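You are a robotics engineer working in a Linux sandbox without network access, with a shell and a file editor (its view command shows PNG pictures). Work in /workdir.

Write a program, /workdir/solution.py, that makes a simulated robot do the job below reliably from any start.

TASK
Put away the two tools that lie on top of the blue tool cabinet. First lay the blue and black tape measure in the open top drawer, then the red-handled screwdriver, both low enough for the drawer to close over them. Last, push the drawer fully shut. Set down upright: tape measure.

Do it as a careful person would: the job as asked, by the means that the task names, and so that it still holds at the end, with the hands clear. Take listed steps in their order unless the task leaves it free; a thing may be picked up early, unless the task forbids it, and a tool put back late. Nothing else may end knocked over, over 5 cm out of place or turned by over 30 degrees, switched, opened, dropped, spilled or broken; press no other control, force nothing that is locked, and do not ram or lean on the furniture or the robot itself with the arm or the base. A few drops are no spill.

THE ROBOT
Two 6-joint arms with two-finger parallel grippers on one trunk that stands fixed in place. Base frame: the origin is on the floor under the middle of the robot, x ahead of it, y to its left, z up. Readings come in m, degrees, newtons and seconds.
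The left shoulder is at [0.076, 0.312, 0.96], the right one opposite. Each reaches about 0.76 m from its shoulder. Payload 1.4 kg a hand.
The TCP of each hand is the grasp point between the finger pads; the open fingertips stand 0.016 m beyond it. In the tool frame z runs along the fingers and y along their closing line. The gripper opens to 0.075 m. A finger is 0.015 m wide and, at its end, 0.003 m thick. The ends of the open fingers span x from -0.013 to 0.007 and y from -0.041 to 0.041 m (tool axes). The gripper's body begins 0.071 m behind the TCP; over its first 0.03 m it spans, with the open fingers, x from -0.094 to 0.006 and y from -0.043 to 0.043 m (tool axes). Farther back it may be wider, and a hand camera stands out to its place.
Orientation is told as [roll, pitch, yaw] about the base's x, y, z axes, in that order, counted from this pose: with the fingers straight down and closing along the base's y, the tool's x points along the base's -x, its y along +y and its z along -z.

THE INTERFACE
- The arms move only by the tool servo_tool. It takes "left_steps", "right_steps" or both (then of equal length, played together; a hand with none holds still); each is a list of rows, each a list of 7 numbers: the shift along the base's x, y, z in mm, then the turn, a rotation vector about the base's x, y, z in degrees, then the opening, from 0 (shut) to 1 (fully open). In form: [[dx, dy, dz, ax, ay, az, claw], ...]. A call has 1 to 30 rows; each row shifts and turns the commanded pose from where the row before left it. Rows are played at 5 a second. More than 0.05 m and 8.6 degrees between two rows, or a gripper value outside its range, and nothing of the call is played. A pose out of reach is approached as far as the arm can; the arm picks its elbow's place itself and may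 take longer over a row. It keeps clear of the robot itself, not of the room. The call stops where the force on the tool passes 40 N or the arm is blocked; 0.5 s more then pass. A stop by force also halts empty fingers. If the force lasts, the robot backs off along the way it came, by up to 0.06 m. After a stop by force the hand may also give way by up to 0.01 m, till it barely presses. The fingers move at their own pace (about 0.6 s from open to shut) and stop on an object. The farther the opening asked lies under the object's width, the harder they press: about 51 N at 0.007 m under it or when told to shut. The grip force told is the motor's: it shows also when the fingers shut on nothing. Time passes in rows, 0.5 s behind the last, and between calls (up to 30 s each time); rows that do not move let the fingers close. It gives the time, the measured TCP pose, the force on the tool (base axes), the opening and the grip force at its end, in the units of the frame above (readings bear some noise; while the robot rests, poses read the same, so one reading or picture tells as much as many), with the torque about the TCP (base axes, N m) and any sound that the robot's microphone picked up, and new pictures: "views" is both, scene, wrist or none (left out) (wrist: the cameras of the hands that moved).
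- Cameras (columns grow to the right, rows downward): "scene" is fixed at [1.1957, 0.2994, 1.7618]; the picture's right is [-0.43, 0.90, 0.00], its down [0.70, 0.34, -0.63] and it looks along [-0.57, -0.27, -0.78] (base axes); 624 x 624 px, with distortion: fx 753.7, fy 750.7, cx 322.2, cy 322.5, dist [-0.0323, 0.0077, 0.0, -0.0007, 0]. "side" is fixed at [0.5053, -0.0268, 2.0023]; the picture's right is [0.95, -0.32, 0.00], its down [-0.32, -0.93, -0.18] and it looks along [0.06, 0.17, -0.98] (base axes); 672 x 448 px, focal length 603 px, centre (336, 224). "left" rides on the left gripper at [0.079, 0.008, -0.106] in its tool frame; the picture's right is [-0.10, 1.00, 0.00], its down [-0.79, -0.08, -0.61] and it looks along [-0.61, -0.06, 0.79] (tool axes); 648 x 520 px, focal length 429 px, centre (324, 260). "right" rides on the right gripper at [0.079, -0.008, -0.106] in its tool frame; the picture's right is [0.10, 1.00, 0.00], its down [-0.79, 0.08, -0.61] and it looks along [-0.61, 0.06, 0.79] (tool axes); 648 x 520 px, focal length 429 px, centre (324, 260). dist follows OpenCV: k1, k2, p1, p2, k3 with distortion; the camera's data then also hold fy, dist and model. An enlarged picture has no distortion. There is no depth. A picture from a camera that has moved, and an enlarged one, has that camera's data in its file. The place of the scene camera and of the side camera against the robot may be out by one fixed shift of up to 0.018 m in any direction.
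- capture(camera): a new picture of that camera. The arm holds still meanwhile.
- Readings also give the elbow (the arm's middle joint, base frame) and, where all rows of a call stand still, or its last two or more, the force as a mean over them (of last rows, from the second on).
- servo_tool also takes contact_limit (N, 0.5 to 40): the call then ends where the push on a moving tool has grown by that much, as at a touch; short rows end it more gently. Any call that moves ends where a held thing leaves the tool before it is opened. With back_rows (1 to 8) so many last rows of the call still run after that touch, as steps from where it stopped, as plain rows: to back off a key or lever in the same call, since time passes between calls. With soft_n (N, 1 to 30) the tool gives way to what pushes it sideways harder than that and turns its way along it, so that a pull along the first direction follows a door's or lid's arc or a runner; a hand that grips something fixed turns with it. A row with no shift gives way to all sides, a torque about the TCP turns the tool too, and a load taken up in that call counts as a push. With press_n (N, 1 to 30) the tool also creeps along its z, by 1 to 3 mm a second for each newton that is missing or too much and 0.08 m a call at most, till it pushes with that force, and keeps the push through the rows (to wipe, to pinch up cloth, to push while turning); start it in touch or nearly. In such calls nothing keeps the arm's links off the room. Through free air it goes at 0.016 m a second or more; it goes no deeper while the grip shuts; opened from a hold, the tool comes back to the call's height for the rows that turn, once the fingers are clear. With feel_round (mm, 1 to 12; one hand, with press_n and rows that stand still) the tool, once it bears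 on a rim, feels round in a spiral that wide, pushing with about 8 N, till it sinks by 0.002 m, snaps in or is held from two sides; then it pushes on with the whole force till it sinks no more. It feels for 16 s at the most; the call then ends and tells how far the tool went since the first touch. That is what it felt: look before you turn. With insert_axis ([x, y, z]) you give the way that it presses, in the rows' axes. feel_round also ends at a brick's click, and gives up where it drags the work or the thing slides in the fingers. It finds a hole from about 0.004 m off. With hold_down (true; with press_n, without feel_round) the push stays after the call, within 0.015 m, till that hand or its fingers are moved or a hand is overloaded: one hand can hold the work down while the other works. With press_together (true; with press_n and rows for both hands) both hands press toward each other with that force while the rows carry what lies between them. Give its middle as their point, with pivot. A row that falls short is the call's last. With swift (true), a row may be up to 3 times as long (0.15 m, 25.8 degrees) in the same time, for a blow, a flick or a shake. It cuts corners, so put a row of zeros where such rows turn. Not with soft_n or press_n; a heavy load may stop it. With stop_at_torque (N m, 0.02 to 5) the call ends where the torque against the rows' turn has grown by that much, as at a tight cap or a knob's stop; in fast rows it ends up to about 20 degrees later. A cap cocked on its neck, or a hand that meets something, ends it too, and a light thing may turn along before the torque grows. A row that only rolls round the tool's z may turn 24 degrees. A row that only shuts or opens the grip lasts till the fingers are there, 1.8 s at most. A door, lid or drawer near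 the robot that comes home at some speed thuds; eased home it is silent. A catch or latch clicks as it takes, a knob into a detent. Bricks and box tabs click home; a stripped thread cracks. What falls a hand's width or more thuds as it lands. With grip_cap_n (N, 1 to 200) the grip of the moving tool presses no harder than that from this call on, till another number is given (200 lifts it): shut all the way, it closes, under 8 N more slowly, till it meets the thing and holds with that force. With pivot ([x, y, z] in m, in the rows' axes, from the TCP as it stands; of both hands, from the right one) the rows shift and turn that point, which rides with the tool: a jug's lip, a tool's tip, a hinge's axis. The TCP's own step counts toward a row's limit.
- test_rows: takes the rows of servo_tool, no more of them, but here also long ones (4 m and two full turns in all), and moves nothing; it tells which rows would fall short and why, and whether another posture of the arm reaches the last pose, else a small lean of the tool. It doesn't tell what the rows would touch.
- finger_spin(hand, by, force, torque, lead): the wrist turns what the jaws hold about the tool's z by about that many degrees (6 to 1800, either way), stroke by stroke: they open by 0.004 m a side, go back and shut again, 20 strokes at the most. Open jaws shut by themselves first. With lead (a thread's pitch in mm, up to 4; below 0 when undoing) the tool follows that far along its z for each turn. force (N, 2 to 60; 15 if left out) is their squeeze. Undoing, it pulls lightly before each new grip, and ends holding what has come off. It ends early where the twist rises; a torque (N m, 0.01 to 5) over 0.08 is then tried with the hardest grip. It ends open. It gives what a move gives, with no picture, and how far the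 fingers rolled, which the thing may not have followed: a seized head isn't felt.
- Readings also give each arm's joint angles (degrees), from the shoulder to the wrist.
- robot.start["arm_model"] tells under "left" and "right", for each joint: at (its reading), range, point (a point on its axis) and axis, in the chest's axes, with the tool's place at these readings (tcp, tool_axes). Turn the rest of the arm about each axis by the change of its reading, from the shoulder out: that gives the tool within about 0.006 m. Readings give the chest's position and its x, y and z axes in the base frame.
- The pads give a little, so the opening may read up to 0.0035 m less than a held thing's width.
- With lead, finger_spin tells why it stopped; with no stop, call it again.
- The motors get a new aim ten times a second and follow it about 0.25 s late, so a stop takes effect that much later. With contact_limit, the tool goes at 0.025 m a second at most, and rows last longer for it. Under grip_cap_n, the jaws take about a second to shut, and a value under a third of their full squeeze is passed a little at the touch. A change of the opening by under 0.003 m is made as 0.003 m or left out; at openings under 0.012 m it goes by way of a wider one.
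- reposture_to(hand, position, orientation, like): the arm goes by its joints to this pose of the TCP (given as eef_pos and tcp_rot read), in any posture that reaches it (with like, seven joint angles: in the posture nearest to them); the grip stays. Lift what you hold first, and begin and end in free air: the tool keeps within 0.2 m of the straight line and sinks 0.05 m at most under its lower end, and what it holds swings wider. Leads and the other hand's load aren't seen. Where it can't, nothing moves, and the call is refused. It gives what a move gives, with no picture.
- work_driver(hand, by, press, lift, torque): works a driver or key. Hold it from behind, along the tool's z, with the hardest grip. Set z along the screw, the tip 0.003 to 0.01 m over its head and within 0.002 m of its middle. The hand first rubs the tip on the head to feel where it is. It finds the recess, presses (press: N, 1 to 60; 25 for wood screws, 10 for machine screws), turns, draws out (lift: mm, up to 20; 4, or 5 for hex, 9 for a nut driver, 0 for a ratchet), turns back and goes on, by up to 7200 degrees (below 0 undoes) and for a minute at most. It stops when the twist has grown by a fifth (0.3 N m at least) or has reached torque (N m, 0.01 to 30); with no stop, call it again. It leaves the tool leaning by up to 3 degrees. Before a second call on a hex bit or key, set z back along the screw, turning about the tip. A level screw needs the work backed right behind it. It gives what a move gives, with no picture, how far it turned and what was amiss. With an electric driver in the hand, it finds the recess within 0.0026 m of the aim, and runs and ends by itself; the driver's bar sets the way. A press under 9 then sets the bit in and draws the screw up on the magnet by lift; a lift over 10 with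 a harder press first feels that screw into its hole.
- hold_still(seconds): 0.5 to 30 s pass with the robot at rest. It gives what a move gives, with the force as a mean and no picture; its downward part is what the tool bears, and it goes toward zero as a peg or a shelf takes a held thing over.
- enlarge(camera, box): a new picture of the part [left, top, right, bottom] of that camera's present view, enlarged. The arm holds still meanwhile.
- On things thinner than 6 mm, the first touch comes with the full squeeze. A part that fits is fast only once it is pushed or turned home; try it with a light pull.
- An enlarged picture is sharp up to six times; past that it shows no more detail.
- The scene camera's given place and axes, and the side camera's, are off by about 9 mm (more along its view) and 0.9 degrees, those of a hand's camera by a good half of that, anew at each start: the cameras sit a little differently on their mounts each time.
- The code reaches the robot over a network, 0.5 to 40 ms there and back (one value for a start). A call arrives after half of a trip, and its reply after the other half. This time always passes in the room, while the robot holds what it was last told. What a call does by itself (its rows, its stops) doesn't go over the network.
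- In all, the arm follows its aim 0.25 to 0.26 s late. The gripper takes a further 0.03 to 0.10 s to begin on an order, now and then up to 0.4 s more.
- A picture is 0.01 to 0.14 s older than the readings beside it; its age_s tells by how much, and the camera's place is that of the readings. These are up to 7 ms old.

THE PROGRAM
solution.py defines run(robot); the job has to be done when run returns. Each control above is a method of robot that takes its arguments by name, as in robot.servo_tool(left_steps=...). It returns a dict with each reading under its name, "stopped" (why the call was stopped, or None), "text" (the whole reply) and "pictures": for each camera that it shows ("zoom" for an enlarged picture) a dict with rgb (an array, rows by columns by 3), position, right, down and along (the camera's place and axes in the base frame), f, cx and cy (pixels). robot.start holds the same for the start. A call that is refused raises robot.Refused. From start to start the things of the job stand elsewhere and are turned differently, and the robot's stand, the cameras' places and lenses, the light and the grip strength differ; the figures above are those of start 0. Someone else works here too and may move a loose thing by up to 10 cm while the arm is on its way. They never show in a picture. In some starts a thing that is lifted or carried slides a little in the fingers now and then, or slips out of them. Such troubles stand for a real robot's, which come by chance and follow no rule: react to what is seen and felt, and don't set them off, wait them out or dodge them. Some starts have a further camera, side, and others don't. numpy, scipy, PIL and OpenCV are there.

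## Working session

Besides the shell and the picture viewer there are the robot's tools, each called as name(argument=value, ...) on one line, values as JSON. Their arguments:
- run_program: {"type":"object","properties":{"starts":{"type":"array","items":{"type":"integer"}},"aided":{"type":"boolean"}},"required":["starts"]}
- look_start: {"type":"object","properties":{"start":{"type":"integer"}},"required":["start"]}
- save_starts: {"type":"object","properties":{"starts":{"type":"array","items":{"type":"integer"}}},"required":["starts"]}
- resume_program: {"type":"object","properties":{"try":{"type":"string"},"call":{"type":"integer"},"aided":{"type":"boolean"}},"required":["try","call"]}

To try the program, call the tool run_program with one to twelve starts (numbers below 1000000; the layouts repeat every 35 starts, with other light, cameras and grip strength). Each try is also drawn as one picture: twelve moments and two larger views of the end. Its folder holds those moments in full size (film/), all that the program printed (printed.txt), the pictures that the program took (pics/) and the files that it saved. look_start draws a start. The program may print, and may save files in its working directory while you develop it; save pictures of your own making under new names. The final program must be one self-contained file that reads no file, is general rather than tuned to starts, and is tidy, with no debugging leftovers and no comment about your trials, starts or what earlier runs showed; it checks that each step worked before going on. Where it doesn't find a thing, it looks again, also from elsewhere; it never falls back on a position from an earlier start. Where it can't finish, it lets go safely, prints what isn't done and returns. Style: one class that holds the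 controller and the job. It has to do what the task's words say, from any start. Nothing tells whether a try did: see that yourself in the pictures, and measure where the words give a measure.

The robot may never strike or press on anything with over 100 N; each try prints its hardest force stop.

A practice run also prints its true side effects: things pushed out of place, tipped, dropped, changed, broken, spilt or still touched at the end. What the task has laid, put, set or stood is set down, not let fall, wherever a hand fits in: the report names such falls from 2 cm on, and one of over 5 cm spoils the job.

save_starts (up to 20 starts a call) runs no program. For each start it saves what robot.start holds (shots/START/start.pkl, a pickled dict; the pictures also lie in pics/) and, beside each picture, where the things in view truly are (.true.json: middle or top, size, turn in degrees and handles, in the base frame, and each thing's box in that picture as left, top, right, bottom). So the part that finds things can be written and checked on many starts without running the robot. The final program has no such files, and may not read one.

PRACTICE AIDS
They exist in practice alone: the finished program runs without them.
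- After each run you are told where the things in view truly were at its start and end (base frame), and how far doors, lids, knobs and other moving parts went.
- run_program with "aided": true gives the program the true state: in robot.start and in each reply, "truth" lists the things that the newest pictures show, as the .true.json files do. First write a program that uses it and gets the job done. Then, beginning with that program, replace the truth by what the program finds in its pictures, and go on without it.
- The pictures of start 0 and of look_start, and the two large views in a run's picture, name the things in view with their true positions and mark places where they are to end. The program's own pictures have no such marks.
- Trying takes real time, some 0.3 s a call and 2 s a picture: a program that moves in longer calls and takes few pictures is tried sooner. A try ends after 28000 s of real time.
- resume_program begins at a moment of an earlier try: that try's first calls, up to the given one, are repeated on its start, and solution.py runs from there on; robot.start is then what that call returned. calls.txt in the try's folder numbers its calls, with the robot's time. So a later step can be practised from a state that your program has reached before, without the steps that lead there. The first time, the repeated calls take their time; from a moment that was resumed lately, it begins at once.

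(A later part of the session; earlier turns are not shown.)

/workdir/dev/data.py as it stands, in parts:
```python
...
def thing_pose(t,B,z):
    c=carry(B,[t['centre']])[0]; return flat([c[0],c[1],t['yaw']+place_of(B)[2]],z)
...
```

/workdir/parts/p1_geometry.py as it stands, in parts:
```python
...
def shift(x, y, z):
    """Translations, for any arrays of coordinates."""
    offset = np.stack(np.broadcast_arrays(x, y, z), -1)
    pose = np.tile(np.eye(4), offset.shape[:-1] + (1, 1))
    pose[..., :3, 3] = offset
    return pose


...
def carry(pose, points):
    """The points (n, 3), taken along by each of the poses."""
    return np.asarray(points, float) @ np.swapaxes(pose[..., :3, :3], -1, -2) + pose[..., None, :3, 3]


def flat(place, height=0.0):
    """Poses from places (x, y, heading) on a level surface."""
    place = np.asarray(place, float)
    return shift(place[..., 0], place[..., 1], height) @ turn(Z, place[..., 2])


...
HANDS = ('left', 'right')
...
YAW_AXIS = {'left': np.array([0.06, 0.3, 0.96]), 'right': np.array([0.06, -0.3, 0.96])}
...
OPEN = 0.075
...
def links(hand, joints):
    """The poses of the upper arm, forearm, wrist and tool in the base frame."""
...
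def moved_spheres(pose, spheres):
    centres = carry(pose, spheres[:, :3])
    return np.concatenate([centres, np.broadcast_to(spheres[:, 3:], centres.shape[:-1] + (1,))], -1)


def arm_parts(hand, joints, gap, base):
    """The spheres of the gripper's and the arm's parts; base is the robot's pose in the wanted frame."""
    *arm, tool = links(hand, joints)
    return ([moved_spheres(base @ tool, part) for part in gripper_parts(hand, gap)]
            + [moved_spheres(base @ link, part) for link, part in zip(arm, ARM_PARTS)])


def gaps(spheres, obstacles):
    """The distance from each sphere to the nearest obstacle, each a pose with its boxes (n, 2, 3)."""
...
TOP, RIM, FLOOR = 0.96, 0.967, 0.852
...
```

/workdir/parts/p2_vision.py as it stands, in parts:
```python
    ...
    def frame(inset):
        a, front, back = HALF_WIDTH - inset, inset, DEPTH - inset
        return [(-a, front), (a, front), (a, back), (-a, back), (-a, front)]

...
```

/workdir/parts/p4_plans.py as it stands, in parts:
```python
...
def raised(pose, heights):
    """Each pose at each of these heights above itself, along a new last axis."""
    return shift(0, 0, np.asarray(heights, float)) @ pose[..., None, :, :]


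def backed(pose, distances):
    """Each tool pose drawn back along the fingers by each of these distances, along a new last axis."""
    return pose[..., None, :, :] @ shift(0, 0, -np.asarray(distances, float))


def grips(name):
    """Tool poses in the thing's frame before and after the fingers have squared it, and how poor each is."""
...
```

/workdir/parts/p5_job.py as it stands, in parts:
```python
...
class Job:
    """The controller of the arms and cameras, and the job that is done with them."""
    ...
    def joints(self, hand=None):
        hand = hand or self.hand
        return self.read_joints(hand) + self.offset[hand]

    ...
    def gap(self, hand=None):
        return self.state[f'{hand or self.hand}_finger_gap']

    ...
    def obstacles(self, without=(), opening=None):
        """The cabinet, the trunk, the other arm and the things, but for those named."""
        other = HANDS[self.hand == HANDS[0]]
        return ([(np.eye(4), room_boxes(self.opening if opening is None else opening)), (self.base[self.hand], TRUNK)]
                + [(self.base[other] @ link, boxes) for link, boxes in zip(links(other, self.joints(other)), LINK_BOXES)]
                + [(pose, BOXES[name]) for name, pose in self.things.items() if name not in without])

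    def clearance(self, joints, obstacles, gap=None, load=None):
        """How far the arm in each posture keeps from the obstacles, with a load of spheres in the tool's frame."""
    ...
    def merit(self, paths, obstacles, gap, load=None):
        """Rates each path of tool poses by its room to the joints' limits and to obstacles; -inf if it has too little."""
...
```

```bash
cd /workdir; cat parts/p3_things.py; cat parts/p4_plans.py
```

```text
# ---------------------------------------------------------------- the things

# A thing's frame lies at its middle, with x along its length and z up as it normally rests.
# Its marks are patches of its surface: point, normal, colour, whether it has that colour, area.
IS_BLUE, IS_RED, IS_BRIGHT, IS_GREEN = range(4)


def marks(points, normals, colour, coloured, area):
    points = np.asarray(points, float).reshape(-1, 3)
    columns = [np.broadcast_to(value, len(points)) for value in (colour, coloured, area)]
    return np.c_[points, np.broadcast_to(normals, points.shape), np.transpose(columns)]


def hoop(axis, centre, radius, count):
    """Points on a circle about the axis, and their outward normals."""
    normals = turn(axis, np.arange(count) * 360 / count)[:, :3, (axis + 1) % 3]
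    return np.asarray(centre) + radius * normals, normals


def tape_marks():
    """A dark case with a blue disc on each side, partly covered by a label or a clip, and a blue button."""
    parts, button = [], np.array([0.022, 0, 0.0275])
    for y in (-0.016, 0.015):
        centre, side = (-0.002, y, 0), (0, np.sign(y), 0)
        parts += [marks(hoop(Y, centre, 0.0225, 16)[0], side, IS_BLUE, 1, 65e-6),
                  marks(hoop(Y, centre, 0.013, 8)[0], side, IS_BLUE, 0.6, 80e-6),
                  marks(hoop(Y, centre, 0.0325, 16)[0], side, IS_BLUE, 0, 65e-6),
                  marks(*hoop(Y, centre, 0.0265, 16), IS_BLUE, 0.8, 35e-6)]
    for y in (-0.006, 0.006):
        band = marks(*hoop(Y, (0, y, 0), 0.034, 14), IS_BLUE, 0, 150e-6)
        parts.append(band[np.linalg.norm(band[:, :3] - button, axis=1) > 0.014])
    points, normals = hoop(Z, (0, 0, 0), 0.0055, 6)
    slope = turn(Y, 40)
    parts.append(marks(carry(slope, points) + button, carry(slope, 0.7 * normals + [0, 0, 0.7]), IS_BLUE, 1, 90e-6))
    return np.vstack(parts)


def screwdriver_marks():
    """A handle that is red at both ends and dark between, and a bright shaft."""
    parts = [marks(hoop(X, (x, 0, 0), radius, 6)[0], (sign, 0, 0), IS_RED, True, area)
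             for x, radius, sign, area in ((-0.101, 0.008, -1, 100e-6), (0.001, 0.008, 1, 60e-6))]
    for x, radius, red, length in ((-0.096, 0.014, True, 0.009), (-0.088, 0.015, True, 0.009),
                                   (-0.079, 0.015, False, 0.012), (-0.054, 0.015, False, 0.03),
                                   (-0.029, 0.013, False, 0.012), (-0.019, 0.012, True, 0.012),
                                   (-0.005, 0.012, True, 0.012)):
        parts.append(marks(*hoop(X, (x, 0, 0), radius, 10), IS_RED, red, length * radius * 0.63))
    shaft = np.linspace((0.012, 0, -0.001), (0.085, 0, -0.003), 10)
    return np.vstack(parts + [marks(shaft, (0, 0, 0), IS_BRIGHT, True, 50e-6)])


def strip_marks(length, width, colour):
    """A coloured strip, seen from either face, with a margin around it that has not that colour."""
    x, y = grid(np.linspace(-1, 1, 21) * (length / 2 - 0.003), np.linspace(-1, 1, 5))
    border = np.resize([0.0008, 0.0025, 0.0045], len(x)) * np.minimum(width / 0.015, 1)
    y = np.sign(y) * (width / 2 + np.where(np.abs(y) == 1, border, -border))
    ends, sides = grid(np.array([-0.005, -0.001, 0.001, 0.005]) + length / 2, np.array([-0.3, 0, 0.3]) * width)
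    x, y = np.r_[x, ends, -ends], np.r_[y, sides, sides]
    inside = (np.abs(x) < length / 2) & (np.abs(y) < width / 2)
    return np.vstack([marks(np.c_[x, y, 0 * x], (0, 0, side), colour, inside, length * width / inside.sum())
                      for side in (1, -1)])


def block(half, radius):
    """Spheres of one radius that fill a box of these half sizes."""
    axes = [np.linspace(radius - h, h - radius, int(np.ceil((h - radius) / radius / 0.8)) + 1) for h in half]
    centres = np.stack(grid(*axes), -1)
    return np.c_[centres, np.full(len(centres), radius)]


TAPE, SCREWDRIVER, RULER, PENCIL = 'tape measure', 'screwdriver', 'ruler', 'pencil'
HALF = {TAPE: np.array([0.036, 0.016, 0.0335]), SCREWDRIVER: np.array([0.102, 0.017, 0.0155]),
        RULER: np.array([0.156, 0.017, 0.0015]), PENCIL: np.array([0.086, 0.004, 0.004])}
MARKS = {TAPE: tape_marks(), SCREWDRIVER: screwdriver_marks(),
         RULER: strip_marks(0.312, 0.034, IS_BLUE), PENCIL: strip_marks(0.15, 0.007, IS_GREEN)}
BOXES = {name: [[-half, half]] for name, half in HALF.items()}
BOXES[SCREWDRIVER] = [[-HALF[SCREWDRIVER], (0.002, 0.017, 0.0155)], [(0, -0.004, -0.007), (0.102, 0.004, 0.003)]]
BODY = {TAPE: block(HALF[TAPE], 0.016),
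        SCREWDRIVER: np.vstack([beads((-0.086, 0, 0, 0.0165), (-0.011, 0, 0, 0.014), 6),
                                beads((0.008, 0, -0.001, 0.004), (0.098, 0, -0.003, 0.004), 9)]),
        RULER: np.vstack([beads((-0.154, y, 0, 0.002), (0.154, y, 0, 0.002), 24) for y in (-0.015, 0.015)]),
        PENCIL: beads((-0.082, 0, 0, 0.004), (0.082, 0, 0, 0.004), 14)}


def surface_bounds(level, opening):
    """The corners of the mat on top, or of the part of the drawer's floor that lies in the open."""
    if level == TOP:
        return np.array([(RIM_WIDTH - HALF_WIDTH, RIM_WIDTH), (HALF_WIDTH - RIM_WIDTH, DEPTH - RIM_WIDTH)])
    return np.array([(-DRAWER_HALF_WIDTH, DRAWER_INSIDE - opening), (DRAWER_HALF_WIDTH, 0.0)])


def room_within(spheres, bounds):
    """How far the spheres keep inside the bounds, seen from above."""
    inside = np.minimum(spheres[..., :2] - bounds[0], bounds[1] - spheres[..., :2]).min(-1)
    return (inside - spheres[..., 3]).min(-1)


def prepare(view, opening):
    """Adds to a view whose pose is known how far each pixel can see, and maps of the things' colours."""
    boxes, looks = cabinet_boxes(opening)
    size, step = view['hidden'].shape[::-1], 4
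    coarse = size[0] // step, size[1] // step
    pixels = (np.indices(coarse[::-1])[::-1].reshape(2, -1).T + 0.5) * size / coarse - 0.5
    box, depth = first_hits(view['pose'][:3, 3], rays(view, pixels), boxes)
    plain = np.isfinite(depth) & (looks[box] == OTHER)
    depth, plain = (cv2.resize(image.reshape(coarse[::-1]).astype(np.float32), size, interpolation=cv2.INTER_NEAREST)
                    for image in (np.minimum(depth, 9), plain))
    red, green, blue = np.moveaxis(view['rgb'], -1, 0)
    light = view['rgb'].mean(-1)
    around = cv2.medianBlur(np.clip(light, 0, 255).astype(np.uint8), 21)
    colours = [((blue - red) / (np.minimum(blue + red, 140) + 20) - 0.03) / 0.15, 
               (view['red'] - 0.08) / 0.14, (light / (around + 10.0) - 1.05) / 0.3,
               ((green - np.maximum(red, blue)) / (green + red + 20) - 0.02) / 0.06]
    view['colours'] = np.clip(np.stack(colours, -1), 0, 1).astype(np.float32)
    view['sight'] = cv2.dilate(depth, np.ones((5, 5)))
    view['plain'] = cv2.erode(plain, np.ones((9, 9))) > 0


def evidence(views, name, poses):
    """For each pose of the thing, how well the views bear it out, and how well they could at best."""
    patches = MARKS[name]
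    colour, coloured, area = patches[:, 6].astype(int), patches[:, 7], patches[:, 8]
    points = carry(poses, patches[:, :3])
    normals = patches[:, 3:6] @ np.swapaxes(poses[:, :3, :3], 1, 2)
    score, possible = np.zeros(len(poses)), np.zeros(len(poses))
    for view in views:
        pixels, depth = project(view, points.reshape(-1, 3))
        pixels, depth = pixels.reshape(points.shape[:2] + (2,)), depth.reshape(points.shape[:2])
        toward = view['pose'][:3, 3] - poses[:, :3, 3]
        distance = np.linalg.norm(toward, axis=1)
        facing = (normals @ (toward / distance[:, None])[..., None])[..., 0] + ~patches[:, 3:6].any(1)
        seen = (depth > 0.03) & (depth < sample(view['sight'], pixels) + 0.01) & (sample(view['hidden'], pixels) == 0)
        weight = 1e6 * area * np.maximum(facing, 0) * seen * np.minimum(view['focal'][0] / distance / 700, 2)[:, None]
        value = sample(view['colours'], pixels)[:, np.arange(len(patches)), colour]
        score += (weight * (coloured * (value - 0.4 * coloured) - 0.6 * (coloured == 0) * value)).sum(1)
        possible += (weight * coloured ** 2 * 0.6).sum(1)
    return score, possible


def search(views, name, level, rest, opening, random, known=None):
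    """The likeliest pose of the thing on that level, lying as rest turns it; also its evidence."""
    lying = shift(0, 0, np.abs(rest[2, :3]) @ HALF[name]) @ rest
    bounds = surface_bounds(level, opening) + np.array([(-0.012, -0.012), (0.012, 0.012 if level == TOP else 0.1)])
    patches = MARKS[name][(MARKS[name][:, 7] > 0) & (MARKS[name][:, 6] != IS_BRIGHT)]
    starts = [np.zeros((0, 3))] if known is None else [place_of(known @ inverse(lying))[None]]
    for view in views:
        coloured = view['colours'][..., int(patches[0, 6])] > 0.6
        pixels = np.argwhere(coloured & view['plain'] & (view['hidden'] == 0))[:, ::-1]
        pixels = pixels[random.permutation(len(pixels))[:4000]]
        spots = carry(lying, patches[random.integers(len(patches), size=len(pixels)), :3])
        headings = random.uniform(-180, 180, len(pixels))
        offsets = (turn(Z, headings)[:, :2, :2] @ spots[:, :2, None])[..., 0]
        places = np.c_[on_plane(view, pixels, level + spots[:, 2])[:, :2] - offsets, headings]
        starts.append(places[((places[:, :2] > bounds[0]) & (places[:, :2] < bounds[1])).all(1)][:900])

    def rate(places):
        poses = flat(places, level) @ lying
        fits = room_within(moved_spheres(poses, BODY[name]), bounds) > 0
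        return evidence(views, name, poses)[0] - 1e5 * ~fits

    starts = np.vstack(starts)
    if not len(starts):
        return None, 0.0, 0.0
    spread = np.array([0.008, 0.008, 0.5 / HALF[name][0]])
    pose = flat(climb(rate, starts, spread, random), level) @ lying
    return (pose, *np.ravel(evidence(views, name, pose[None])))

# ---------------------------------------------------------------- grips and strokes

def leaning(heading, tilt):
    """Tool orientations: the fingers point down and lean toward the heading, and they close across it."""
    return turn(Z, heading) @ turn(Y, -np.asarray(tilt, float)) @ DOWN


def fingertip_drop(tool):
    """How far the lower corner of the fingertips lies below the TCP."""
    corners = np.array([(0.003, 0, 0.016), (-0.01, 0, 0.016)])
    return -(corners @ tool[..., 2, :3, None])[..., 0].min(-1)


def raised(pose, heights):
    """Each pose at each of these heights above itself, along a new last axis."""
    return shift(0, 0, np.asarray(heights, float)) @ pose[..., None, :, :]


def backed(pose, distances):
    """Each tool pose drawn back along the fingers by each of these distances, along a new last axis."""
    return pose[..., None, :, :] @ shift(0, 0, -np.asarray(distances, float))


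def grips(name):
    """Tool poses in the thing's frame before and after the fingers have squared it, and how poor each is."""
    if name == RULER:
        end, tilt, spot = grid((0, 180), (45, 40, 50, 35, 30), (0.026, 0.018, 0.036))
        tool = leaning(0, tilt)
        tool = turn(Z, end) @ shift(spot - HALF[RULER][0], 0, -HALF[RULER][2]) @ tool @ shift(*-FINGERTIP)
        return tool, tool, np.abs(tilt - 45) / 10 + np.abs(spot - 0.026) / 0.03
    end, slant, tilt, spot = grid((0, 180), np.arange(-30, 31, 10), np.arange(-40, 66, 5), (0, 1))
    tool = leaning(end, tilt)
    if name == TAPE:
        point = shift(-0.01 * spot * np.cos(np.radians(end)) * np.sign(tilt), 0, 0.006 + 0.009 * spot)
    else:
        point = shift(-0.046 - 0.016 * spot, 0, fingertip_drop(tool) - HALF[name][2] + 0.002)
    return point @ turn(Z, slant) @ tool, point @ tool, (slant / 25) ** 2 + (tilt / 70) ** 2 + 0.2 * spot


# Seen from above, as complex numbers: the centre of friction, its radius, and circles that make up the outline.
FOOTPRINT = {TAPE: (0.0, 0.028, np.add(*grid((-0.027, 0, 0.027), (-0.007j, 0.007j))), np.full(6, 0.008)),
             SCREWDRIVER: (-0.045, 0.035, np.r_[np.linspace(-0.086, -0.012, 6), np.linspace(0.006, 0.097, 14)] + 0j,
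                           np.r_[0.016, 0.016, 0.015, 0.015, 0.014, 0.012, np.full(14, 0.004)])}


def pushed(name, centre, facing, tips, directions, friction):
    """Where a thing's centre of friction ends up, and how it faces, as the ruler moves along each stroke.

    Tips and directions (strokes, steps) tell where the ruler's far end is and which way the ruler points."""
    middle, radius, circles, radii = FOOTPRINT[name]
    strokes = np.arange(len(tips))
    centre, facing = np.broadcast_to(centre, len(tips)), np.broadcast_to(facing, len(tips))
    centres, facings = [centre], [facing]
    for tip, along, motion in zip(tips.T[1:], directions.T[1:], np.diff(tips).T):
        for _ in range(2):
            spots = (centre[:, None] + facing[:, None] * (circles - middle) - tip[:, None]) / along[:, None]
            away = spots - np.clip(spots.real, -0.2, 0)
            depth = radii + 0.0015 - np.abs(away)
            deepest = strokes, depth.argmax(1)
            normal = np.exp(1j * np.angle(away[deepest])) * along
            lever = facing * (circles - middle)[deepest[1]] - radii[deepest[1]] * normal
            turning = (normal * lever.conj()) / radius
            push = np.maximum(depth[deepest], 0) / (1 + turning.imag ** 2)
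            slip = (motion / normal).imag - push * turning.imag * turning.real
            drag = np.clip(slip / (1 + turning.real ** 2), -friction * push, friction * push)
            centre = centre + normal * (push + 1j * drag)
            facing = facing * np.exp(1j * (push * turning.imag + drag * turning.real) / radius)
            motion = 0 * motion
        centres.append(centre)
        facings.append(facing)
    return np.transpose(centres), np.transpose(facings)


def ruler_on_edge(tips, directions, side, slope, lean, height):
    """Poses of the ruler on its edge, sloping down to its far end; its face leans back from what it pushes."""
    attitude = turn(Z, np.degrees(np.angle(directions))) @ turn(Y, slope) @ turn(X, -side * (90 - lean))
    return shift(tips.real, tips.imag, height) @ attitude @ shift(-HALF[RULER][0], -side * HALF[RULER][1], 0)


def paced(hand, corners, pace):
    """Joint angles along a path through the corners, a row apart: the hand goes about pace metres in each."""
    fine = np.vstack([np.linspace(one, other, 40) for one, other in zip(corners, corners[1:])])
    tools = links(hand, fine)[3]
    points = carry(tools, [(0, 0, 0), (0.2, 0, -0.15), (-0.1, 0, 0.1), (0, 0.2, -0.15)])
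    effort = np.r_[0, np.cumsum(np.linalg.norm(np.diff(points, axis=0), axis=-1).max(1) / pace + 1e-9)]
    share = np.linspace(0, 1, int(effort[-1] * 1.2) + 3)[1:]
    eased = effort[-1] * (share - 0.2 * np.sin(2 * np.pi * share) / (2 * np.pi))
    return np.transpose([np.interp(eased, effort, angles) for angles in fine.T])
```

```bash
cd /workdir; cat parts/p5_job.py; cat dev/lib.py dev/log.py dev/tools.py dev/data.py dev/sheet.py
```

```text
# ---------------------------------------------------------------- the job

class Setback(Exception):
    """A step has not worked; the job looks again and goes on from what it then sees."""


class Job:
    """The controller of the arms and cameras, and the job that is done with them."""

    def __init__(self, robot):
        self.robot, self.state = robot, robot.start
        self.random = np.random.default_rng(0)
        self.hand = HANDS[0]                                   # the hand that is at work
        self.base = {}                                         # the robot's pose, as each arm has it
        self.offset = {hand: np.zeros(6) for hand in HANDS}    # true joint angles less those read
        self.mount = {hand: np.eye(4) for hand in HANDS}       # true pose of the hand's camera in its given one
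        self.lead = {hand: np.zeros(6) for hand in HANDS}      # how far the command runs ahead for friction
        self.command = {hand: links(hand, self.read_joints(hand))[3] for hand in HANDS}
        self.claw = {hand: 1.0 for hand in HANDS}
        self.calibrated = set()
        self.cameras = {}                                      # true poses of the fixed cameras
        self.opening = None                                    # how far the drawer stands out
        self.things = {}                                       # poses of the things that lie about
        self.held, self.in_hand = None, None                   # what the hand holds, and its pose in the tool
        self.ruler_home = None                                 # where the ruler belongs, while it is borrowed

    # ------------------------------------------------------------ where the arm is and may go

    def read_joints(self, hand):
        return np.delete(np.array(self.state[f'{hand}_joint angles'], float), 2)

    def joints(self, hand=None):
        hand = hand or self.hand
        return self.read_joints(hand) + self.offset[hand]

    def tool(self):
        return self.base[self.hand] @ links(self.hand, self.joints())[3]

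    def gap(self, hand=None):
        return self.state[f'{hand or self.hand}_finger_gap']

    def solve(self, poses):
        return joints_for(self.hand, inverse(self.base[self.hand]) @ poses, self.offset[self.hand])

    def obstacles(self, without=(), opening=None):
        """The cabinet, the trunk, the other arm and the things, but for those named."""
        other = HANDS[self.hand == HANDS[0]]
        return ([(np.eye(4), room_boxes(self.opening if opening is None else opening)), (self.base[self.hand], TRUNK)]
                + [(self.base[other] @ link, boxes) for link, boxes in zip(links(other, self.joints(other)), LINK_BOXES)]
                + [(pose, BOXES[name]) for name, pose in self.things.items() if name not in without])

    def clearance(self, joints, obstacles, gap=None, load=None):
        """How far the arm in each posture keeps from the obstacles, with a load of spheres in the tool's frame."""
        base = self.base[self.hand]
        parts = arm_parts(self.hand, joints, self.gap() if gap is None else gap, base)
        if load is None and self.held:
            load = moved_spheres(self.in_hand, BODY[self.held])
        if load is not None:
            parts.append(moved_spheres(base @ links(self.hand, joints)[3], load))
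        return gaps(np.concatenate(parts, -2), obstacles).min(-1)

    def merit(self, paths, obstacles, gap, load=None):
        """Rates each path of tool poses by its room to the joints' limits and to obstacles; -inf if it has too little."""
        joints, margin = self.solve(paths)
        margin, room = margin.min(-1), np.zeros(len(paths))
        possible = np.flatnonzero(margin > 3)
        for batch in np.array_split(possible, len(possible) // 200 + 1):
            room[batch] = self.clearance(joints[batch], obstacles, gap, load).min(-1, initial=1)
        return np.where(room > 0.009, np.minimum(margin, 12) / 12 + np.minimum(room, 0.025) / 0.0125, -np.inf)

    def postures(self, count, margin):
        """Random postures over the cabinet and its drawer that keep that far from everything."""
        axis = carry(inverse(self.base[self.hand]), [(0, 0, TOP)])[0] - YAW_AXIS[self.hand]
        facing = MIRROR[self.hand] * np.degrees(np.arctan2(axis[1], axis[0]))
        joints = self.random.uniform((facing - 40, -20, 30, -50, 35, -100), (facing + 40, 55, 130, 82, 145, 100),
                                     (count, 6))
        tools = self.base[self.hand] @ links(self.hand, joints)[3]
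        joints = joints[(tools[:, 2, 3] > TOP) & (tools[:, 2, 3] < 1.25) & (tools[:, 2, 2] < 0.3)]
        return joints[self.clearance(joints, self.obstacles()) > margin]

    def route(self, goal, margin):
        """The corners of a free path in joint space from where the arm is to the goal."""
        obstacles, ends = self.obstacles(), np.array([self.joints(), goal])
        room = self.clearance(ends, obstacles) - 0.003

        def free(one, other):
            path = np.linspace(one, other, int(np.abs(other - one).max() / 1.5) + 2)
            from_ends = np.abs(path[:, None] - ends).max(2)
            return (self.clearance(path, obstacles) > np.minimum((room + 0.0005 * from_ends).min(1), margin)).all()

        if free(*ends):
            return ends
        between = ends[0] + self.random.uniform(0, 1, (500, 1)) * (ends[1] - ends[0])
        between = between + self.random.normal(size=(500, 6)) * self.random.uniform(3, 18, (500, 1))
        between = between[self.solve(self.base[self.hand] @ links(self.hand, between)[3])[1] > 3]
        nodes = np.vstack([ends, between[self.clearance(between, obstacles) > margin][:120], self.postures(150, margin)])
        lengths, proven = np.linalg.norm(nodes[:, None] - nodes, axis=2) + 10, set()
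        for _ in range(400):
            before, order = shortest_path(lengths, indices=1, return_predecessors=True)[1], [0]
            while before[order[-1]] >= 0:
                order.append(before[order[-1]])
            if len(order) == 1:
                break
            for edge in zip(order, order[1:]):
                if edge not in proven and not free(*nodes[list(edge)]):
                    lengths[edge] = lengths[edge[::-1]] = np.inf
                    break
                proven.add(edge)
            else:
                return nodes[order]
        raise Setback('there is no free way for the arm')

    # ------------------------------------------------------------ moving

    def play(self, path, **options):
        """Moves the arm through the postures, one a row; tells whether a touch has stopped it."""
        hand, last, rows, aims = self.hand, self.joints(), [], []
        for joints in path:
            self.lead[hand] = np.clip(self.lead[hand] + 3 * (joints - last), -FRICTION, FRICTION)
            last, aim = joints, links(hand, joints - self.offset[hand] + self.lead[hand])[3]
            step = difference(aim, self.command[hand])
            count = int(max(np.linalg.norm(step[:3]) / 0.14, np.linalg.norm(step[3:]) / 0.047)) + 1
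            rows += [(np.r_[1000 * step[3:], np.degrees(step[:3])] / count).tolist() + [self.claw[hand]]] * count
            self.command[hand] = aim
        for first in range(0, len(rows), 30):
            self.state = self.robot.servo_tool(**{f'{hand}_steps': rows[first:first + 30]}, **options)
            short = any('out of reach' in key for key in self.state)
            LOG('  play', len(rows), options or '', 'tcp', self.tool()[:3, 3].round(4), 'err', (1000 * difference(self.tool(), self.base[hand] @ links(hand, last)[3])[3:]).round(1), 'F', self.state[f'{hand}_force'], 'gap', self.gap(), EXTRA(self.state))
            if self.state['stopped'] or short:
                self.lead[hand] = np.zeros(6)
                self.command[hand] = links(hand, self.read_joints(hand))[3]
                self.check_grip()
                if 'contact_limit' not in options or short:
                    raise Setback(f"the arm has not got through: {self.state['stopped'] or 'out of reach'}")
                return True
        if 'contact_limit' not in options:
            trailing = difference(links(hand, self.read_joints(hand) + self.lead[hand])[3], self.command[hand])
            self.command[hand] = advance(self.command[hand], 0.7 * trailing)
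        self.check_grip()
        return False

    def check_grip(self):
        if self.held and self.gap() < 0.02:
            name, self.held = self.held, None
            raise Setback(f'the {name} has slipped out of the fingers')

    def travel(self, goal, margin=0.025):
        """Goes round whatever is in the way to a tool pose, or to a posture."""
        goal = self.solve(goal)[0] if np.ndim(goal) == 2 else goal
        self.play(paced(self.hand, self.route(goal, margin), 0.025 if self.held else 0.035))

    def glide(self, pose, pace=0.015, **options):
        """Goes to the tool pose in a straight line; tells whether a touch has stopped it."""
        start = self.tool()
        step = difference(pose, start)
        count = int(max(np.linalg.norm(step[3:]), 0.25 * np.linalg.norm(step[:3])) / pace) + 1
        joints, margin = self.solve(advance(start, np.arange(1, count + 1)[:, None] / count * step))
        if margin[-1] < -3:
            raise Setback('a pose is out of reach')
        return self.play(joints, **options)

    def settle(self, pose, pace=0.015, tolerance=0.003):
        """Goes to the tool pose in a straight line, and makes up for what the soft joints fall short."""
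        for _ in range(4):
            self.glide(pose, pace)
            miss = difference(pose, self.tool())
            if np.linalg.norm(miss[3:]) < tolerance and np.linalg.norm(miss[:3]) < 0.02:
                break

    def touch_down(self, pose):
        """Sinks from just above the pose till the hand, or what it holds, bears on something; gives how far above."""
        for _ in range(3):
            touched = self.glide(shift(0, 0, -0.035) @ pose, 0.004, contact_limit=8)
            above = self.tool()[2, 3] - pose[2, 3]
            if above < 0.005 or not touched:
                break
        LOG('touch', touched, round(above, 4))
        return above

    def set_fingers(self, gap):
        self.claw[self.hand] = min(gap / OPEN, 1.0)
        self.state = self.robot.servo_tool(**{f'{self.hand}_steps': [[0.0] * 6 + [self.claw[self.hand]]] * 3})
        LOG('  fingers', gap, self.gap(), self.state[f'{self.hand}_finger_force'], EXTRA(self.state))

    # ------------------------------------------------------------ looking

    def picture(self, camera):
        """A new view from that camera, with the arms marked in it."""
        self.state = self.robot.capture(camera=camera)
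        view = view_of(self.state['pictures'][camera])
        if camera in HANDS:
            view['joints'] = self.read_joints(camera)
            view['in_tool'] = inverse(links(camera, view['joints'])[3]) @ view['given']
            view['pose'] = self.tool() @ view['in_tool']
            cover(view, arm_parts(camera, self.joints(), self.gap(), self.base[camera])[:3], 0.007)
            view['pose'] = view['pose'] @ self.mount[camera]
        elif camera in self.cameras:
            view['pose'] = self.cameras[camera]
        for hand in set(HANDS) - {camera}:
            cover(view, arm_parts(hand, self.joints(hand), self.gap(hand), self.base.get(hand, np.eye(4))), 0.008)
        return view

    def outline(self, view):
        return cabinet_outline(view, self.opening)

    def look(self):
        """New views from the fixed cameras and the working hand's, ready to find things in."""
        views = [self.picture(camera) for camera in (*self.cameras, self.hand)]
        edges_only = self.without(views[-1], [self.held] if self.held else [])
        register(edges_only, self.outline, (4, 2), edges_only['pose'], (0.2, 0.2, 0.2, 0.002, 0.002, 0.002))
        LOG('look', round(edges_only['share'], 2), edges_only['count'], (difference(edges_only['pose'], views[-1]['pose']) * np.repeat([57.3, 1000], 3)).round(1))
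        if edges_only['share'] > 0.6:
            views[-1]['pose'] = edges_only['pose']
        for view in views:
            prepare(view, self.opening)
        return views

    def without(self, view, names):
        """The view, with the named things marked as hiding what is behind them."""
        view = dict(view, hidden=view['hidden'].copy())
        poses = dict(self.things, **({self.held: self.tool() @ self.in_hand} if self.held else {}))
        cover(view, [moved_spheres(poses[name], BODY[name]) for name in names if name in poses], 0.007)
        return view

    def find_cabinet(self):
        """Finds the cabinet, and with it the true poses of the fixed cameras."""
        names = [camera for camera in self.robot.start['pictures'] if camera not in HANDS]
        for attempt in range(4):
            views, fits = [self.picture(camera) for camera in names], []
            for guess in np.concatenate([cabinet_guesses(view, (4 + 2 * attempt) // len(views)) for view in views]):
                fits.append((*fit_cabinet(views, guess, self.random), [dict(view) for view in views]))
            agreement, self.opening, views = max(fits, key=lambda fit: fit[0])
            LOG('cabinet', round(agreement), self.opening, [round(view['share'], 2) for view in views])
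            good = {name: view for name, view in zip(names, views) if view['share'] > 0.7 and view['count'] > 80}
            if good:
                break
            self.step_aside()
        else:
            raise Setback('the cabinet cannot be found')
        middle = shift(0, 0, TOP)
        places = np.array([place_of(view['given'] @ inverse(view['pose']) @ middle) for view in good.values()])
        places[:, 2] = places[0, 2] + wrap(places[:, 2] - places[0, 2])
        self.base = {hand: inverse(flat(places.mean(0))) for hand in HANDS}
        self.cameras = {name: view['pose'] for name, view in good.items()}

    def step_aside(self):
        """Raises both hands a little and draws them in, out of the fixed cameras' way."""
        for self.hand in HANDS:
            joints = self.joints()
            tool = links(self.hand, joints)[3]
            high = joints_for(self.hand, shift(0, 0, max(1.02 - tool[2, 3], 0)) @ tool)[0]
            self.play(paced(self.hand, [joints, high, np.r_[high[0], max(high[1] - 12, -30), high[2:]]], 0.02))

    def rise(self):
        """Lifts the hand straight up, above the cabinet's top."""
        tool = self.tool()
        poses = raised(tool, np.arange(0, 1.03 - tool[2, 3], 0.005))
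        poses = poses[self.solve(poses)[1] > 1]
        if len(poses):
            self.glide(poses[-1], 0.02)

    def vantages(self, points):
        """Postures that keep well clear of everything, and which of the points the hand's camera has in view from each."""
        view = self.without(self.picture(self.hand), [self.held] if self.held else [])
        joints = self.postures(5000, 0.03 if self.hand in self.calibrated else 0.055)
        cameras = self.base[self.hand] @ links(self.hand, joints)[3] @ view['in_tool'] @ self.mount[self.hand]
        return joints, cameras, in_picture(view, points, cameras)

    def calibrate(self):
        """Looks at the cabinet from several postures, to learn where the hand and its camera truly are."""
        a = HALF_WIDTH
        along, y = grid(np.linspace(-a, a, 14), (0, DEPTH, -self.opening))
        x, across_top = grid((-a, a), np.linspace(0, DEPTH, 12))
        points = np.c_[np.r_[along, x], np.r_[y, across_top], np.r_[np.where(y < 0, 0.925, RIM), np.full(len(x), RIM)]]
        joints, cameras, seen = self.vantages(points)
        worth = np.sqrt(seen[:, :len(y)].sum(1) * seen[:, len(y):].sum(1)) * np.clip(cameras[:, 2, 3] - TOP, 0, 0.18)
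        novelty, views = np.full(len(joints), 60.0), []
        for _ in range(14):
            choice = joints[(worth * novelty ** 0.7).argmax()]
            novelty = np.minimum(novelty, np.linalg.norm((joints - choice) * (1.2, 1, 0.7, 0.7, 1, 0.5), axis=1))
            self.travel(choice, 0.045)
            view = self.picture(self.hand)
            align(view, self.outline, view['pose'], self.tool()[:3, 3], (2.2, 2.2, 2.2, 0.012, 0.012, 0.008), self.random)
            register(view, self.outline, (5, 3), view['pose'], (1, 1, 1, 0.008, 0.008, 0.008))
            LOG('calib', choice.round(), round(view['share'], 2), view['count'])
            views += [view] if view['share'] > 0.7 and view['count'] > 70 else []
            if len(views) >= 7 and self.adjust(views):
                self.calibrated.add(self.hand)
                return
        raise Setback("the hand's camera does not make out the cabinet")

    def adjust(self, views):
        """Fits the robot's pose, the joints' offsets, the camera's mount and the opening to the hand's views."""
        hand, base, opening, middle = self.hand, self.base[self.hand], self.opening, shift(0, 0, TOP)
        scale = np.r_[np.radians((0.5, 0.5, 1)), 0.02, 0.02, 0.004, (0.4, 1, 1, 2, 1.5, 3),
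                      np.radians((0.4, 0.4, 0.4)), 0.004, 0.004, 0.007, 0.005]
        read, in_tool = (np.array([view[key] for view in views]) for key in ('joints', 'in_tool'))

        def model(numbers):
            values = numbers * scale
            return middle @ nudge(values[:6]) @ inverse(middle) @ base, values[6:12], nudge(values[12:18]), values[18]

        def cameras(numbers):
            robot, offset, mount, _ = model(numbers)
            return robot @ links(hand, read + offset)[3] @ in_tool @ mount

        def errors(numbers, width):
            misses = []
            for view, camera in zip(views, cameras(numbers)):
                points, *found = view['edges']
                drawn_out = np.outer(points[:, 1] < -0.05, (0, model(numbers)[3], 0))
                misses.append(edge_errors(view, (points - drawn_out, *found), camera))
            return np.r_[0.3 * softened(np.concatenate(misses), width), numbers]

        numbers = np.zeros(len(scale))
        for width, reach in ((20, 0), (5, 0), (1.5, 6), (1.2, 4), (1.2, 3)):
            numbers = least_squares(errors, numbers, max_nfev=12, args=(width,)).x
            for view, camera in zip(views, cameras(numbers)):
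                if reach:
                    view['pose'] = camera
                    match_edges(view, self.outline, reach)
        shares = [view['share'] for view in views]
        LOG('adjust', np.round(shares, 2), (numbers * scale * np.r_[[57.3] * 3, [1000] * 3, [1] * 6, [57.3] * 3, [1000] * 4]).round(1))
        if np.median(shares) < 0.6:
            return False
        self.base[hand], self.offset[hand], self.mount[hand], further = model(numbers)
        self.opening = opening + further
        return True
import glob as _g
for _f in sorted(_g.glob('/workdir/parts/p*.py'))+['/workdir/dev/tools.py']: exec(compile(open(_f).read(),_f,'exec'))
np.set_printoptions(suppress=True,linewidth=250)
_LOG=open('log.txt','w')
def LOG(*a): print(*a,file=_LOG,flush=True)
def EXTRA(s): return '%.0fs '%s['clock']+' '.join(l[:110] for l in s['text'].split('\n') if l.strip() and not l.startswith(('left_','right_','clock','chest','left joints','right joints')))
import pickle, json, glob
np.set_printoptions(suppress=True,linewidth=200)
def rot_pose(p,rpy):
    T=shift(*p); T[:3,:3]=Rotation.from_euler('xyz',rpy,degrees=True).as_matrix(); return T@DOWN
def true_base(things):
    d=[t for t in things if t['name']=='top tool cabinet drawer inside'][0]
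    return inverse(flat([*d['top'][:2],d['yaw']])@shift(0,.081,0))
def load(i):
    s=pickle.load(open(f'shots/{i}/start.pkl','rb')); t=json.load(open(f'shots/{i}/pics/000_scene.true.json'))['things']
    return s,{x['name']:x for x in t},true_base(t)
def draw(view,pts=None,col=(0,255,255),im=None):
    if im is None:
        im=(255*(view['rgb'][:,:,::-1].clip(0,255)/255.)**.7).astype(np.uint8).copy(); im[view['hidden']>0]//=2
    if pts is not None and len(pts):
        for u in project(view,pts)[0]: cv2.circle(im,(int(round(u[0])),int(round(u[1]))),1,col,-1)
    return im
def sheet(ims,cols,S,name='view/a.png',labels=None):
    out=[]
    for i,im in enumerate(ims):
        h,w=im.shape[:2]; k=S/max(h,w); im=cv2.resize(im,(int(w*k),int(h*k)),interpolation=cv2.INTER_AREA)
        c=np.zeros((S,S,3),np.uint8); c[:im.shape[0],:im.shape[1]]=im
        if labels: cv2.putText(c,str(labels[i]),(4,16),0,.5,(0,255,0),1)
        out.append(c)
    while len(out)%cols: out.append(out[0]*0)
    cv2.imwrite(name,np.vstack([np.hstack(out[j:j+cols]) for j in range(0,len(out),cols)]))
exec(open('dev/lib.py').read())
FP=pickle.load(open('dev/fixedposes.pkl','rb'))
def thing_pose(t,B,z):
    c=carry(B,[t['centre']])[0]; return flat([c[0],c[1],t['yaw']+place_of(B)[2]],z)
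def fixed_views(i):
    s,t,B=load(i); V=[]
    for n,p in zip(('scene','side'),FP[i]):
        v=view_of(s['pictures'][n]); v['pose']=p
        b=p@inverse(v['given'])
        for h in HANDS: cover(v,arm_parts(h,np.delete(s[h+'_joint angles'],2),OPEN,b),.012)
        V.append(v)
    return V,t,B
def hand_views(st):
    r=[x for x in pickle.load(open('/tmp/runs.pkl','rb')) if x['st']==st][0]; o=pickle.load(open(f'runs/008_start{st}/o.pkl','rb')); V=[]
    for e,x in zip(o['out'],r['V']):
        v=view_of(e['pic']); v['hidden']=x['hidden']; v['pose']=x['pose']
        if register(v,lambda v:cabinet_outline(v,.3),(4,2),(.3,.002))>.75: V.append(v)
    return V
import sys,glob,cv2,numpy as np,os
# sheet.py run cols size names...
d=sys.argv[1]; d=sorted(glob.glob('runs/*'))[-1] if d=='-' else (glob.glob(f'runs/{d}*') or [d])[-1]
cols=int(sys.argv[2]); S=int(sys.argv[3]); ims=[]
for n in sys.argv[4:]:
    for f in sorted(glob.glob(f'{d}/pics/{n}*.png')) or sorted(glob.glob(f'{d}/{n}*.png')):
        im=cv2.imread(f); im=(255*(im/255.)**.8).astype(np.uint8); h,w=im.shape[:2]; k=S/max(h,w)
        im=cv2.resize(im,(int(w*k),int(h*k)),interpolation=cv2.INTER_AREA)
        c=np.zeros((S,S,3),np.uint8); c[:im.shape[0],:im.shape[1]]=im
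        cv2.putText(c,os.path.basename(f)[:-4],(5,18),0,.55,(0,255,255),1); ims.append(c)
while len(ims)%cols: ims.append(ims[0]*0)
cv2.imwrite('view/a.png',np.vstack([np.hstack(ims[j:j+cols]) for j in range(0,len(ims),cols)]))
```

```bash
cd /workdir; cat dev/e5.py; cat dev/t_things.py; cat shots/12/pics/000_scene.true.json | head -c 3000; echo; ls runs/007_start12 runs/007_start12/film; cat runs/007_start12/calls.txt | head -20
```

```text
def tr(x,n,tag=''):
    t=x.truth(n); log('   ',tag,n,t and (t['centre'],'yaw',t['yaw'],'tilt',t['tilt'],t['foot_top_z'])); return t
def run(robot):
    x=X(robot); h='left'; TH=45
    t=tr(x,'ruler'); a=t['yaw']; u=rz(a)@[1,0,0]; g=np.array(t['centre'])-.13*u
    p,R=x.pose(h); x.go(h,[p[0],p[1],1.02],tag='up')
    R=tool(a,TH); tipoff=R@[.002,0,.016]
    x.goj(h,g-tipoff+[0,0,.15],R,tag='over',claw=.75)
    x.go(h,g-tipoff+[0,0,.03],R,tag='near'); x.fine(h,g-tipoff+[0,0,.03],R,n=1)
    x.go(h,x.cmd[h][0]-[0,0,.06],tag='touch',contact_limit=8,step=.004)
    p,Rm=x.pose(h); log('tip z',(p+Rm@[.002,0,.016]))
    x.go(h,x.cmd[h][0],claw=0,hold=4,tag='shut'); t=tr(x,'ruler')
    p,Rm=x.pose(h); Rr=Rm.T@rz(t['yaw']); cr=Rm.T@(np.array(t['centre'])-p); log('in hand',cr)
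    def chk(tag):
        p,Rm=x.pose(h); A=Rm@Rr; log('    pred',(p+Rm@cr).round(3),'yaw',np.degrees(np.arctan2(A[1,0],A[0,0])).round(1),'incl',np.degrees(np.arcsin(-A[2,0])).round(1),'tiltn',np.degrees(np.arccos(A[2,2])).round(1)); tr(x,'ruler'); tr(x,'tape measure'); tr(x,'cross screwdriver')
    def at(tip,psi,al,lam,s):
        A=rz(psi)@ry(al)@rx(-s*(90-lam)); c=np.array(tip)-A@[.156,s*.017,0]; R=A@Rr.T
        return c-R@cr,R
    x.go(h,x.cmd[h][0]+[0,0,.03],step=.005,tag='lift')
    x.go(h,x.cmd[h][0]+[0,0,.22],step=.02,tag='lift',views='scene'); chk('')
    x.goj(h,*at([.90,.27,1.08],-50,6,20,-1),tag='over',views='both'); chk('')
    x.go(h,*at([.90,.27,.985],-50,6,20,-1),tag='down',step=.015,views='scene'); chk('')
    x.go(h,*at([.90,.27,.94],-50,6,20,-1),tag='touch',step=.003,contact_limit=4,views='both'); chk('')
    for i in range(3):
        x.go(h,x.cmd[h][0]+[-.04,-.012,.001],tag='pull',step=.005,views='both'); chk('')
exec(open('dev/data.py').read())
import time,sys
rng=np.random.default_rng(0)
TN={TAPE:'tape measure',SCREWDRIVER:'cross screwdriver',RULER:'ruler',PENCIL:'pencil'}
for i in range(20):
    V,t,B=fixed_views(i); t0=time.time()
    for v in V: prepare(v,.3)
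    line=[]
    for sub in (V,V[:1]):
      for n,lv in ((TAPE,TOP),(SCREWDRIVER,TOP),(RULER,FLOOR),(PENCIL,FLOOR))[:4 if len(sub)==2 else 3]:
        p,sc,ps=search(sub,n,lv,np.eye(4),.3,rng)
        tp=place_of(thing_pose(t[TN[n]],B,lv)) if TN[n] in t else {RULER:[-.074,-.1197,16],PENCIL:[-.152,-.2347,0]}[n]
        if p is None: line.append('none'.ljust(20)); continue
        d=place_of(p)-tp; d[2]=wrap(d[2],360 if lv==TOP else 180)
        line.append('%3.0f%4.0f%4.0f %4d %.2f'%(d[0]*1000,d[1]*1000,d[2],sc,sc/(ps+1)))
    print('%2d'%i,*line,'%.1fs'%(time.time()-t0),sep='|')
{"time_s": 0.0, "things": [{"name": "tape measure", "centre": [0.798, 0.334, 0.993], "size": [0.072, 0.032, 0.067], "yaw": -39.0, "tilt": 1, "foot_top_z": [0.96, 1.027], "box": [496, 277, 529, 330]}, {"name": "top tool cabinet drawer inside", "top": [0.672, 0.036, 0.852], "size": [0.6, 0.402], "yaw": -45.0}, {"name": "cross screwdriver", "centre": [0.899, 0.205, 0.975], "size": [0.204, 0.034, 0.031], "yaw": 7.0, "tilt": 0, "foot_top_z": [0.96, 0.991], "handles": [[0.843, 0.198, 0.975]], "box": [434, 327, 556, 422]}, {"name": "top tool cabinet drawer", "centre": [0.609, -0.027, 0.872], "handles": [[0.494, -0.143, 0.912]], "moves": "slides", "axis": [-0.71, -0.71, 0.0], "now": 0.3, "shut_open": [0.0, 0.375], "box": [53, 237, 382, 555]}, {"name": "pencil", "centre": [0.454, 0.032, 0.856], "size": [0.172, 0.008, 0.008], "yaw": -45.0, "tilt": 0, "foot_top_z": [0.852, 0.86], "box": [236, 289, 271, 341]}, {"name": "hex key", "centre": [0.623, 0.232, 0.855], "size": [0.095, 0.036, 0.005], "yaw": -40.0, "tilt": 0, "foot_top_z": [0.852, 0.857], "handles": [[0.606, 0.227, 0.855]]}, {"name": "ruler", "centre": [0.59, 0.058, 0.854], "size": [0.312, 0.034, 0.003], "yaw": -29.0, "tilt": 0, "foot_top_z": [0.852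, 0.855], "box": [283, 300, 310, 412]}]}
runs/007_start12:
calls.txt
film
film.png
log.txt
pics
printed.txt
solution.py

runs/007_start12/film:
00_0s.png
01_5s.png
02_10s.png
03_17s.png
04_22s.png
05_24s.png
06_24s.png
07_25s.png
08_27s.png
09_30s.png
10_32s.png
11_32s.png
1 1.6 s servo_tool
2 5.1 s servo_tool
3 6.5 s servo_tool
4 7.2 s servo_tool
5 10.3 s servo_tool
6 12.0 s servo_tool
7 14.0 s servo_tool
8 16.7 s servo_tool
9 21.7 s servo_tool
10 23.7 s servo_tool
11 24.9 s servo_tool
12 27.3 s servo_tool
13 29.6 s servo_tool
14 32.0 s servo_tool
```

View /workdir/start0/pics/000_scene.png

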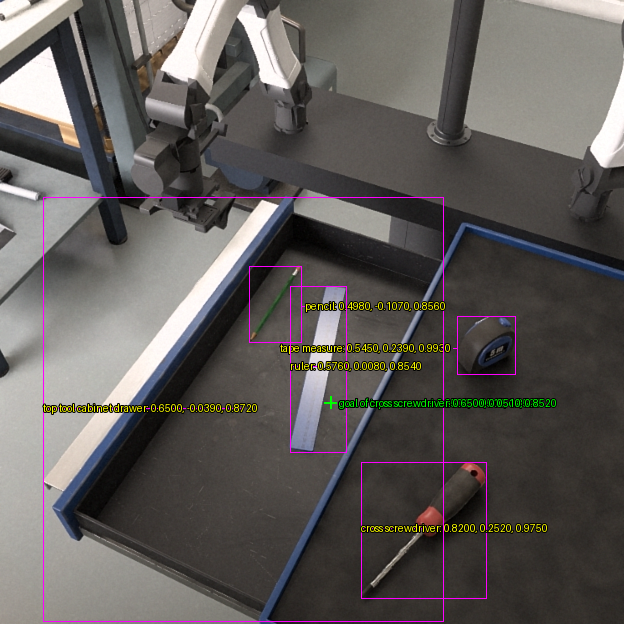

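```bash
cd /workdir; export OMP_NUM_THREADS=1 OPENBLAS_NUM_THREADS=1
python3 - <<'E'
import re
s=open('parts/p5_job.py').read()
old=s[s.index("    def clearance(self"):s.index("    def merit(self")]
new='''    def clearance(self, joints, obstacles, gap=None, load=None, grounded=False):
        """How far the arm in each posture keeps from the obstacles, with a load of spheres in the tool's frame.

        Grounded fingers and loads are meant to come close to what lies under them."""
        base = self.base[self.hand]
        parts = arm_parts(self.hand, joints, self.gap() if gap is None else gap, base)
        if load is None and self.held:
            load = moved_spheres(self.in_hand, BODY[self.held])
        low = parts[:2] + ([] if load is None else [moved_spheres(base @ links(self.hand, joints)[3], load)])
        low = np.concatenate(low, -2) + (0, 0, 0.02 * grounded, 0)
        return gaps(np.concatenate([low] + parts[2:], -2), obstacles).min(-1)

'''
s=s.replace(old,new)
s=s.replace("self.clearance(joints[batch], obstacles, gap, load).min","self.clearance(joints[batch], obstacles, gap, load, True).min")
open('parts/p5_job.py','w').write(s)
E
cat > dev/fake.py <<'E'
exec(open('dev/data.py').read())
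def LOG(*a): pass
def EXTRA(s): return ''
TN={TAPE:'tape measure',SCREWDRIVER:'cross screwdriver',RULER:'ruler',PENCIL:'pencil'}
class Fake:
    def __init__(s,start): s.start=start
def job(i):
    s,t,B=load(i); j=Job(Fake(s)); j.base={h:B for h in HANDS}; j.opening=.3
    j.hand=min(HANDS,key=lambda h:np.linalg.norm(carry(B,[YAW_AXIS[h]])[0,:2]-(0,.2)))
    j.things={n:thing_pose(t[TN[n]],B,TOP+HALF[n][2]) for n in (TAPE,SCREWDRIVER)}
    j.things[RULER]=flat([-.074,-.1197,16],FLOOR+.0015); j.things[PENCIL]=flat([-.152,-.2347,0],FLOOR+.004)
    return j
E
cat > dev/t_map.py <<'E'
exec(open('dev/fake.py').read())
j=job(0); j.things={}
ax=carry(j.base['left'],[YAW_AXIS['left']])[0]
for name in (TAPE,SCREWDRIVER):
    before,after,cost=grips(name); print(name,len(before))
    for r in np.arange(.52,.76,.02):
        row=[]
        for phi in range(0,181,15):
            P=flat([ax[0]+r,ax[1]+.03,phi],TOP+HALF[name][2])@shift(-FOOTPRINT[name][0],0,0); j.things={name:P}
            tools=P@before
            paths=np.concatenate([backed(tools,(.075,.04,0)),raised(tools,[.03])],1)
            m=j.merit(paths,j.obstacles(),OPEN)-cost; k=m.argmax()
            row.append('%4.1f/%2d'%(m[k],np.degrees(np.arccos(-tools[k,2,2]))) if np.isfinite(m[k]) else '   -   ')
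        print('%.2f'%r,*row)
E
time python3 dev/t_map.py
```

```text
tape measure 616
0.52  2.4/35  2.3/40  2.3/40  2.2/45  1.9/55  0.9/50    -     0.5/55  1.7/50  2.1/50  2.3/40  2.3/40  2.4/35
0.54  2.3/40  2.3/40  2.2/45  2.1/50  1.6/55  0.7/55    -    -0.2/59  1.5/55  1.9/55  2.2/45  2.3/40  2.3/40
0.56  2.2/45  2.2/45  2.1/50  1.9/55  1.5/55  0.2/59    -       -     0.8/55  1.6/50  2.1/50  2.2/45  2.2/45
0.58  2.1/50  2.1/50  2.0/50  1.6/55  0.8/59    -       -       -     0.5/59  1.6/55  1.9/55  2.1/50  2.1/50
0.60  2.0/50  1.9/55  1.9/55  1.3/55  0.5/59    -       -       -    -0.1/59  1.1/59  1.6/55  1.9/55  2.0/50
0.62  1.9/55  1.8/55  1.4/55  0.9/59    -       -       -       -       -     0.5/59  1.2/55  1.7/55  1.9/55
0.64  1.4/55  1.3/59  1.1/59  0.2/59    -       -       -       -       -    -0.2/59  0.8/59  1.2/59  1.4/55
0.66  0.9/59  0.7/59  0.0/59    -       -       -       -       -       -       -    -0.2/59  0.7/59  0.9/59
0.68    -       -       -       -       -       -       -       -       -       -       -       -       -   
0.70    -       -       -       -       -       -       -       -       -       -       -       -       -   
0.72    -       -       -       -       -       -       -       -       -       -       -       -       -   
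0.74    -       -       -       -       -       -       -       -       -       -       -       -       -   
screwdriver 616
0.52  2.3/35  2.3/35  2.3/35  2.3/40  1.8/45  0.9/45    -     0.1/45  1.0/40  1.9/40  2.2/35  2.3/35  2.3/35
0.54  2.3/40  2.3/40  2.3/40  2.2/45  1.6/45  0.3/45    -       -     0.9/45  1.5/40  1.9/40  2.0/35  2.2/35
0.56  2.3/40  2.2/40  2.2/45  1.8/45  0.7/45    -       -       -     0.2/45  0.9/45  1.5/40  1.8/40  1.9/40
0.58  2.2/45  2.2/45  2.0/45  1.3/45    -       -       -       -       -     0.5/45  0.9/45  1.3/45  1.8/45
0.60  2.0/45  1.9/45  1.4/45  0.3/45    -       -       -       -       -       -     0.3/45  0.4/45  1.1/45
0.62  1.4/45  0.9/45    -       -       -       -       -       -       -       -       -       -       -   
0.64    -       -       -       -       -       -       -       -       -       -       -       -       -   
0.66    -       -       -       -       -       -       -       -       -       -       -       -       -   
0.68    -       -       -       -       -       -       -       -       -       -       -       -       -   
0.70    -       -       -       -       -       -       -       -       -       -       -       -       -   
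0.72    -       -       -       -       -       -       -       -       -       -       -       -       -   
0.74    -       -       -       -       -       -       -       -       -       -       -       -       -   
real	0m1.390s
user	0m1.229s
sys	0m0.077s
```

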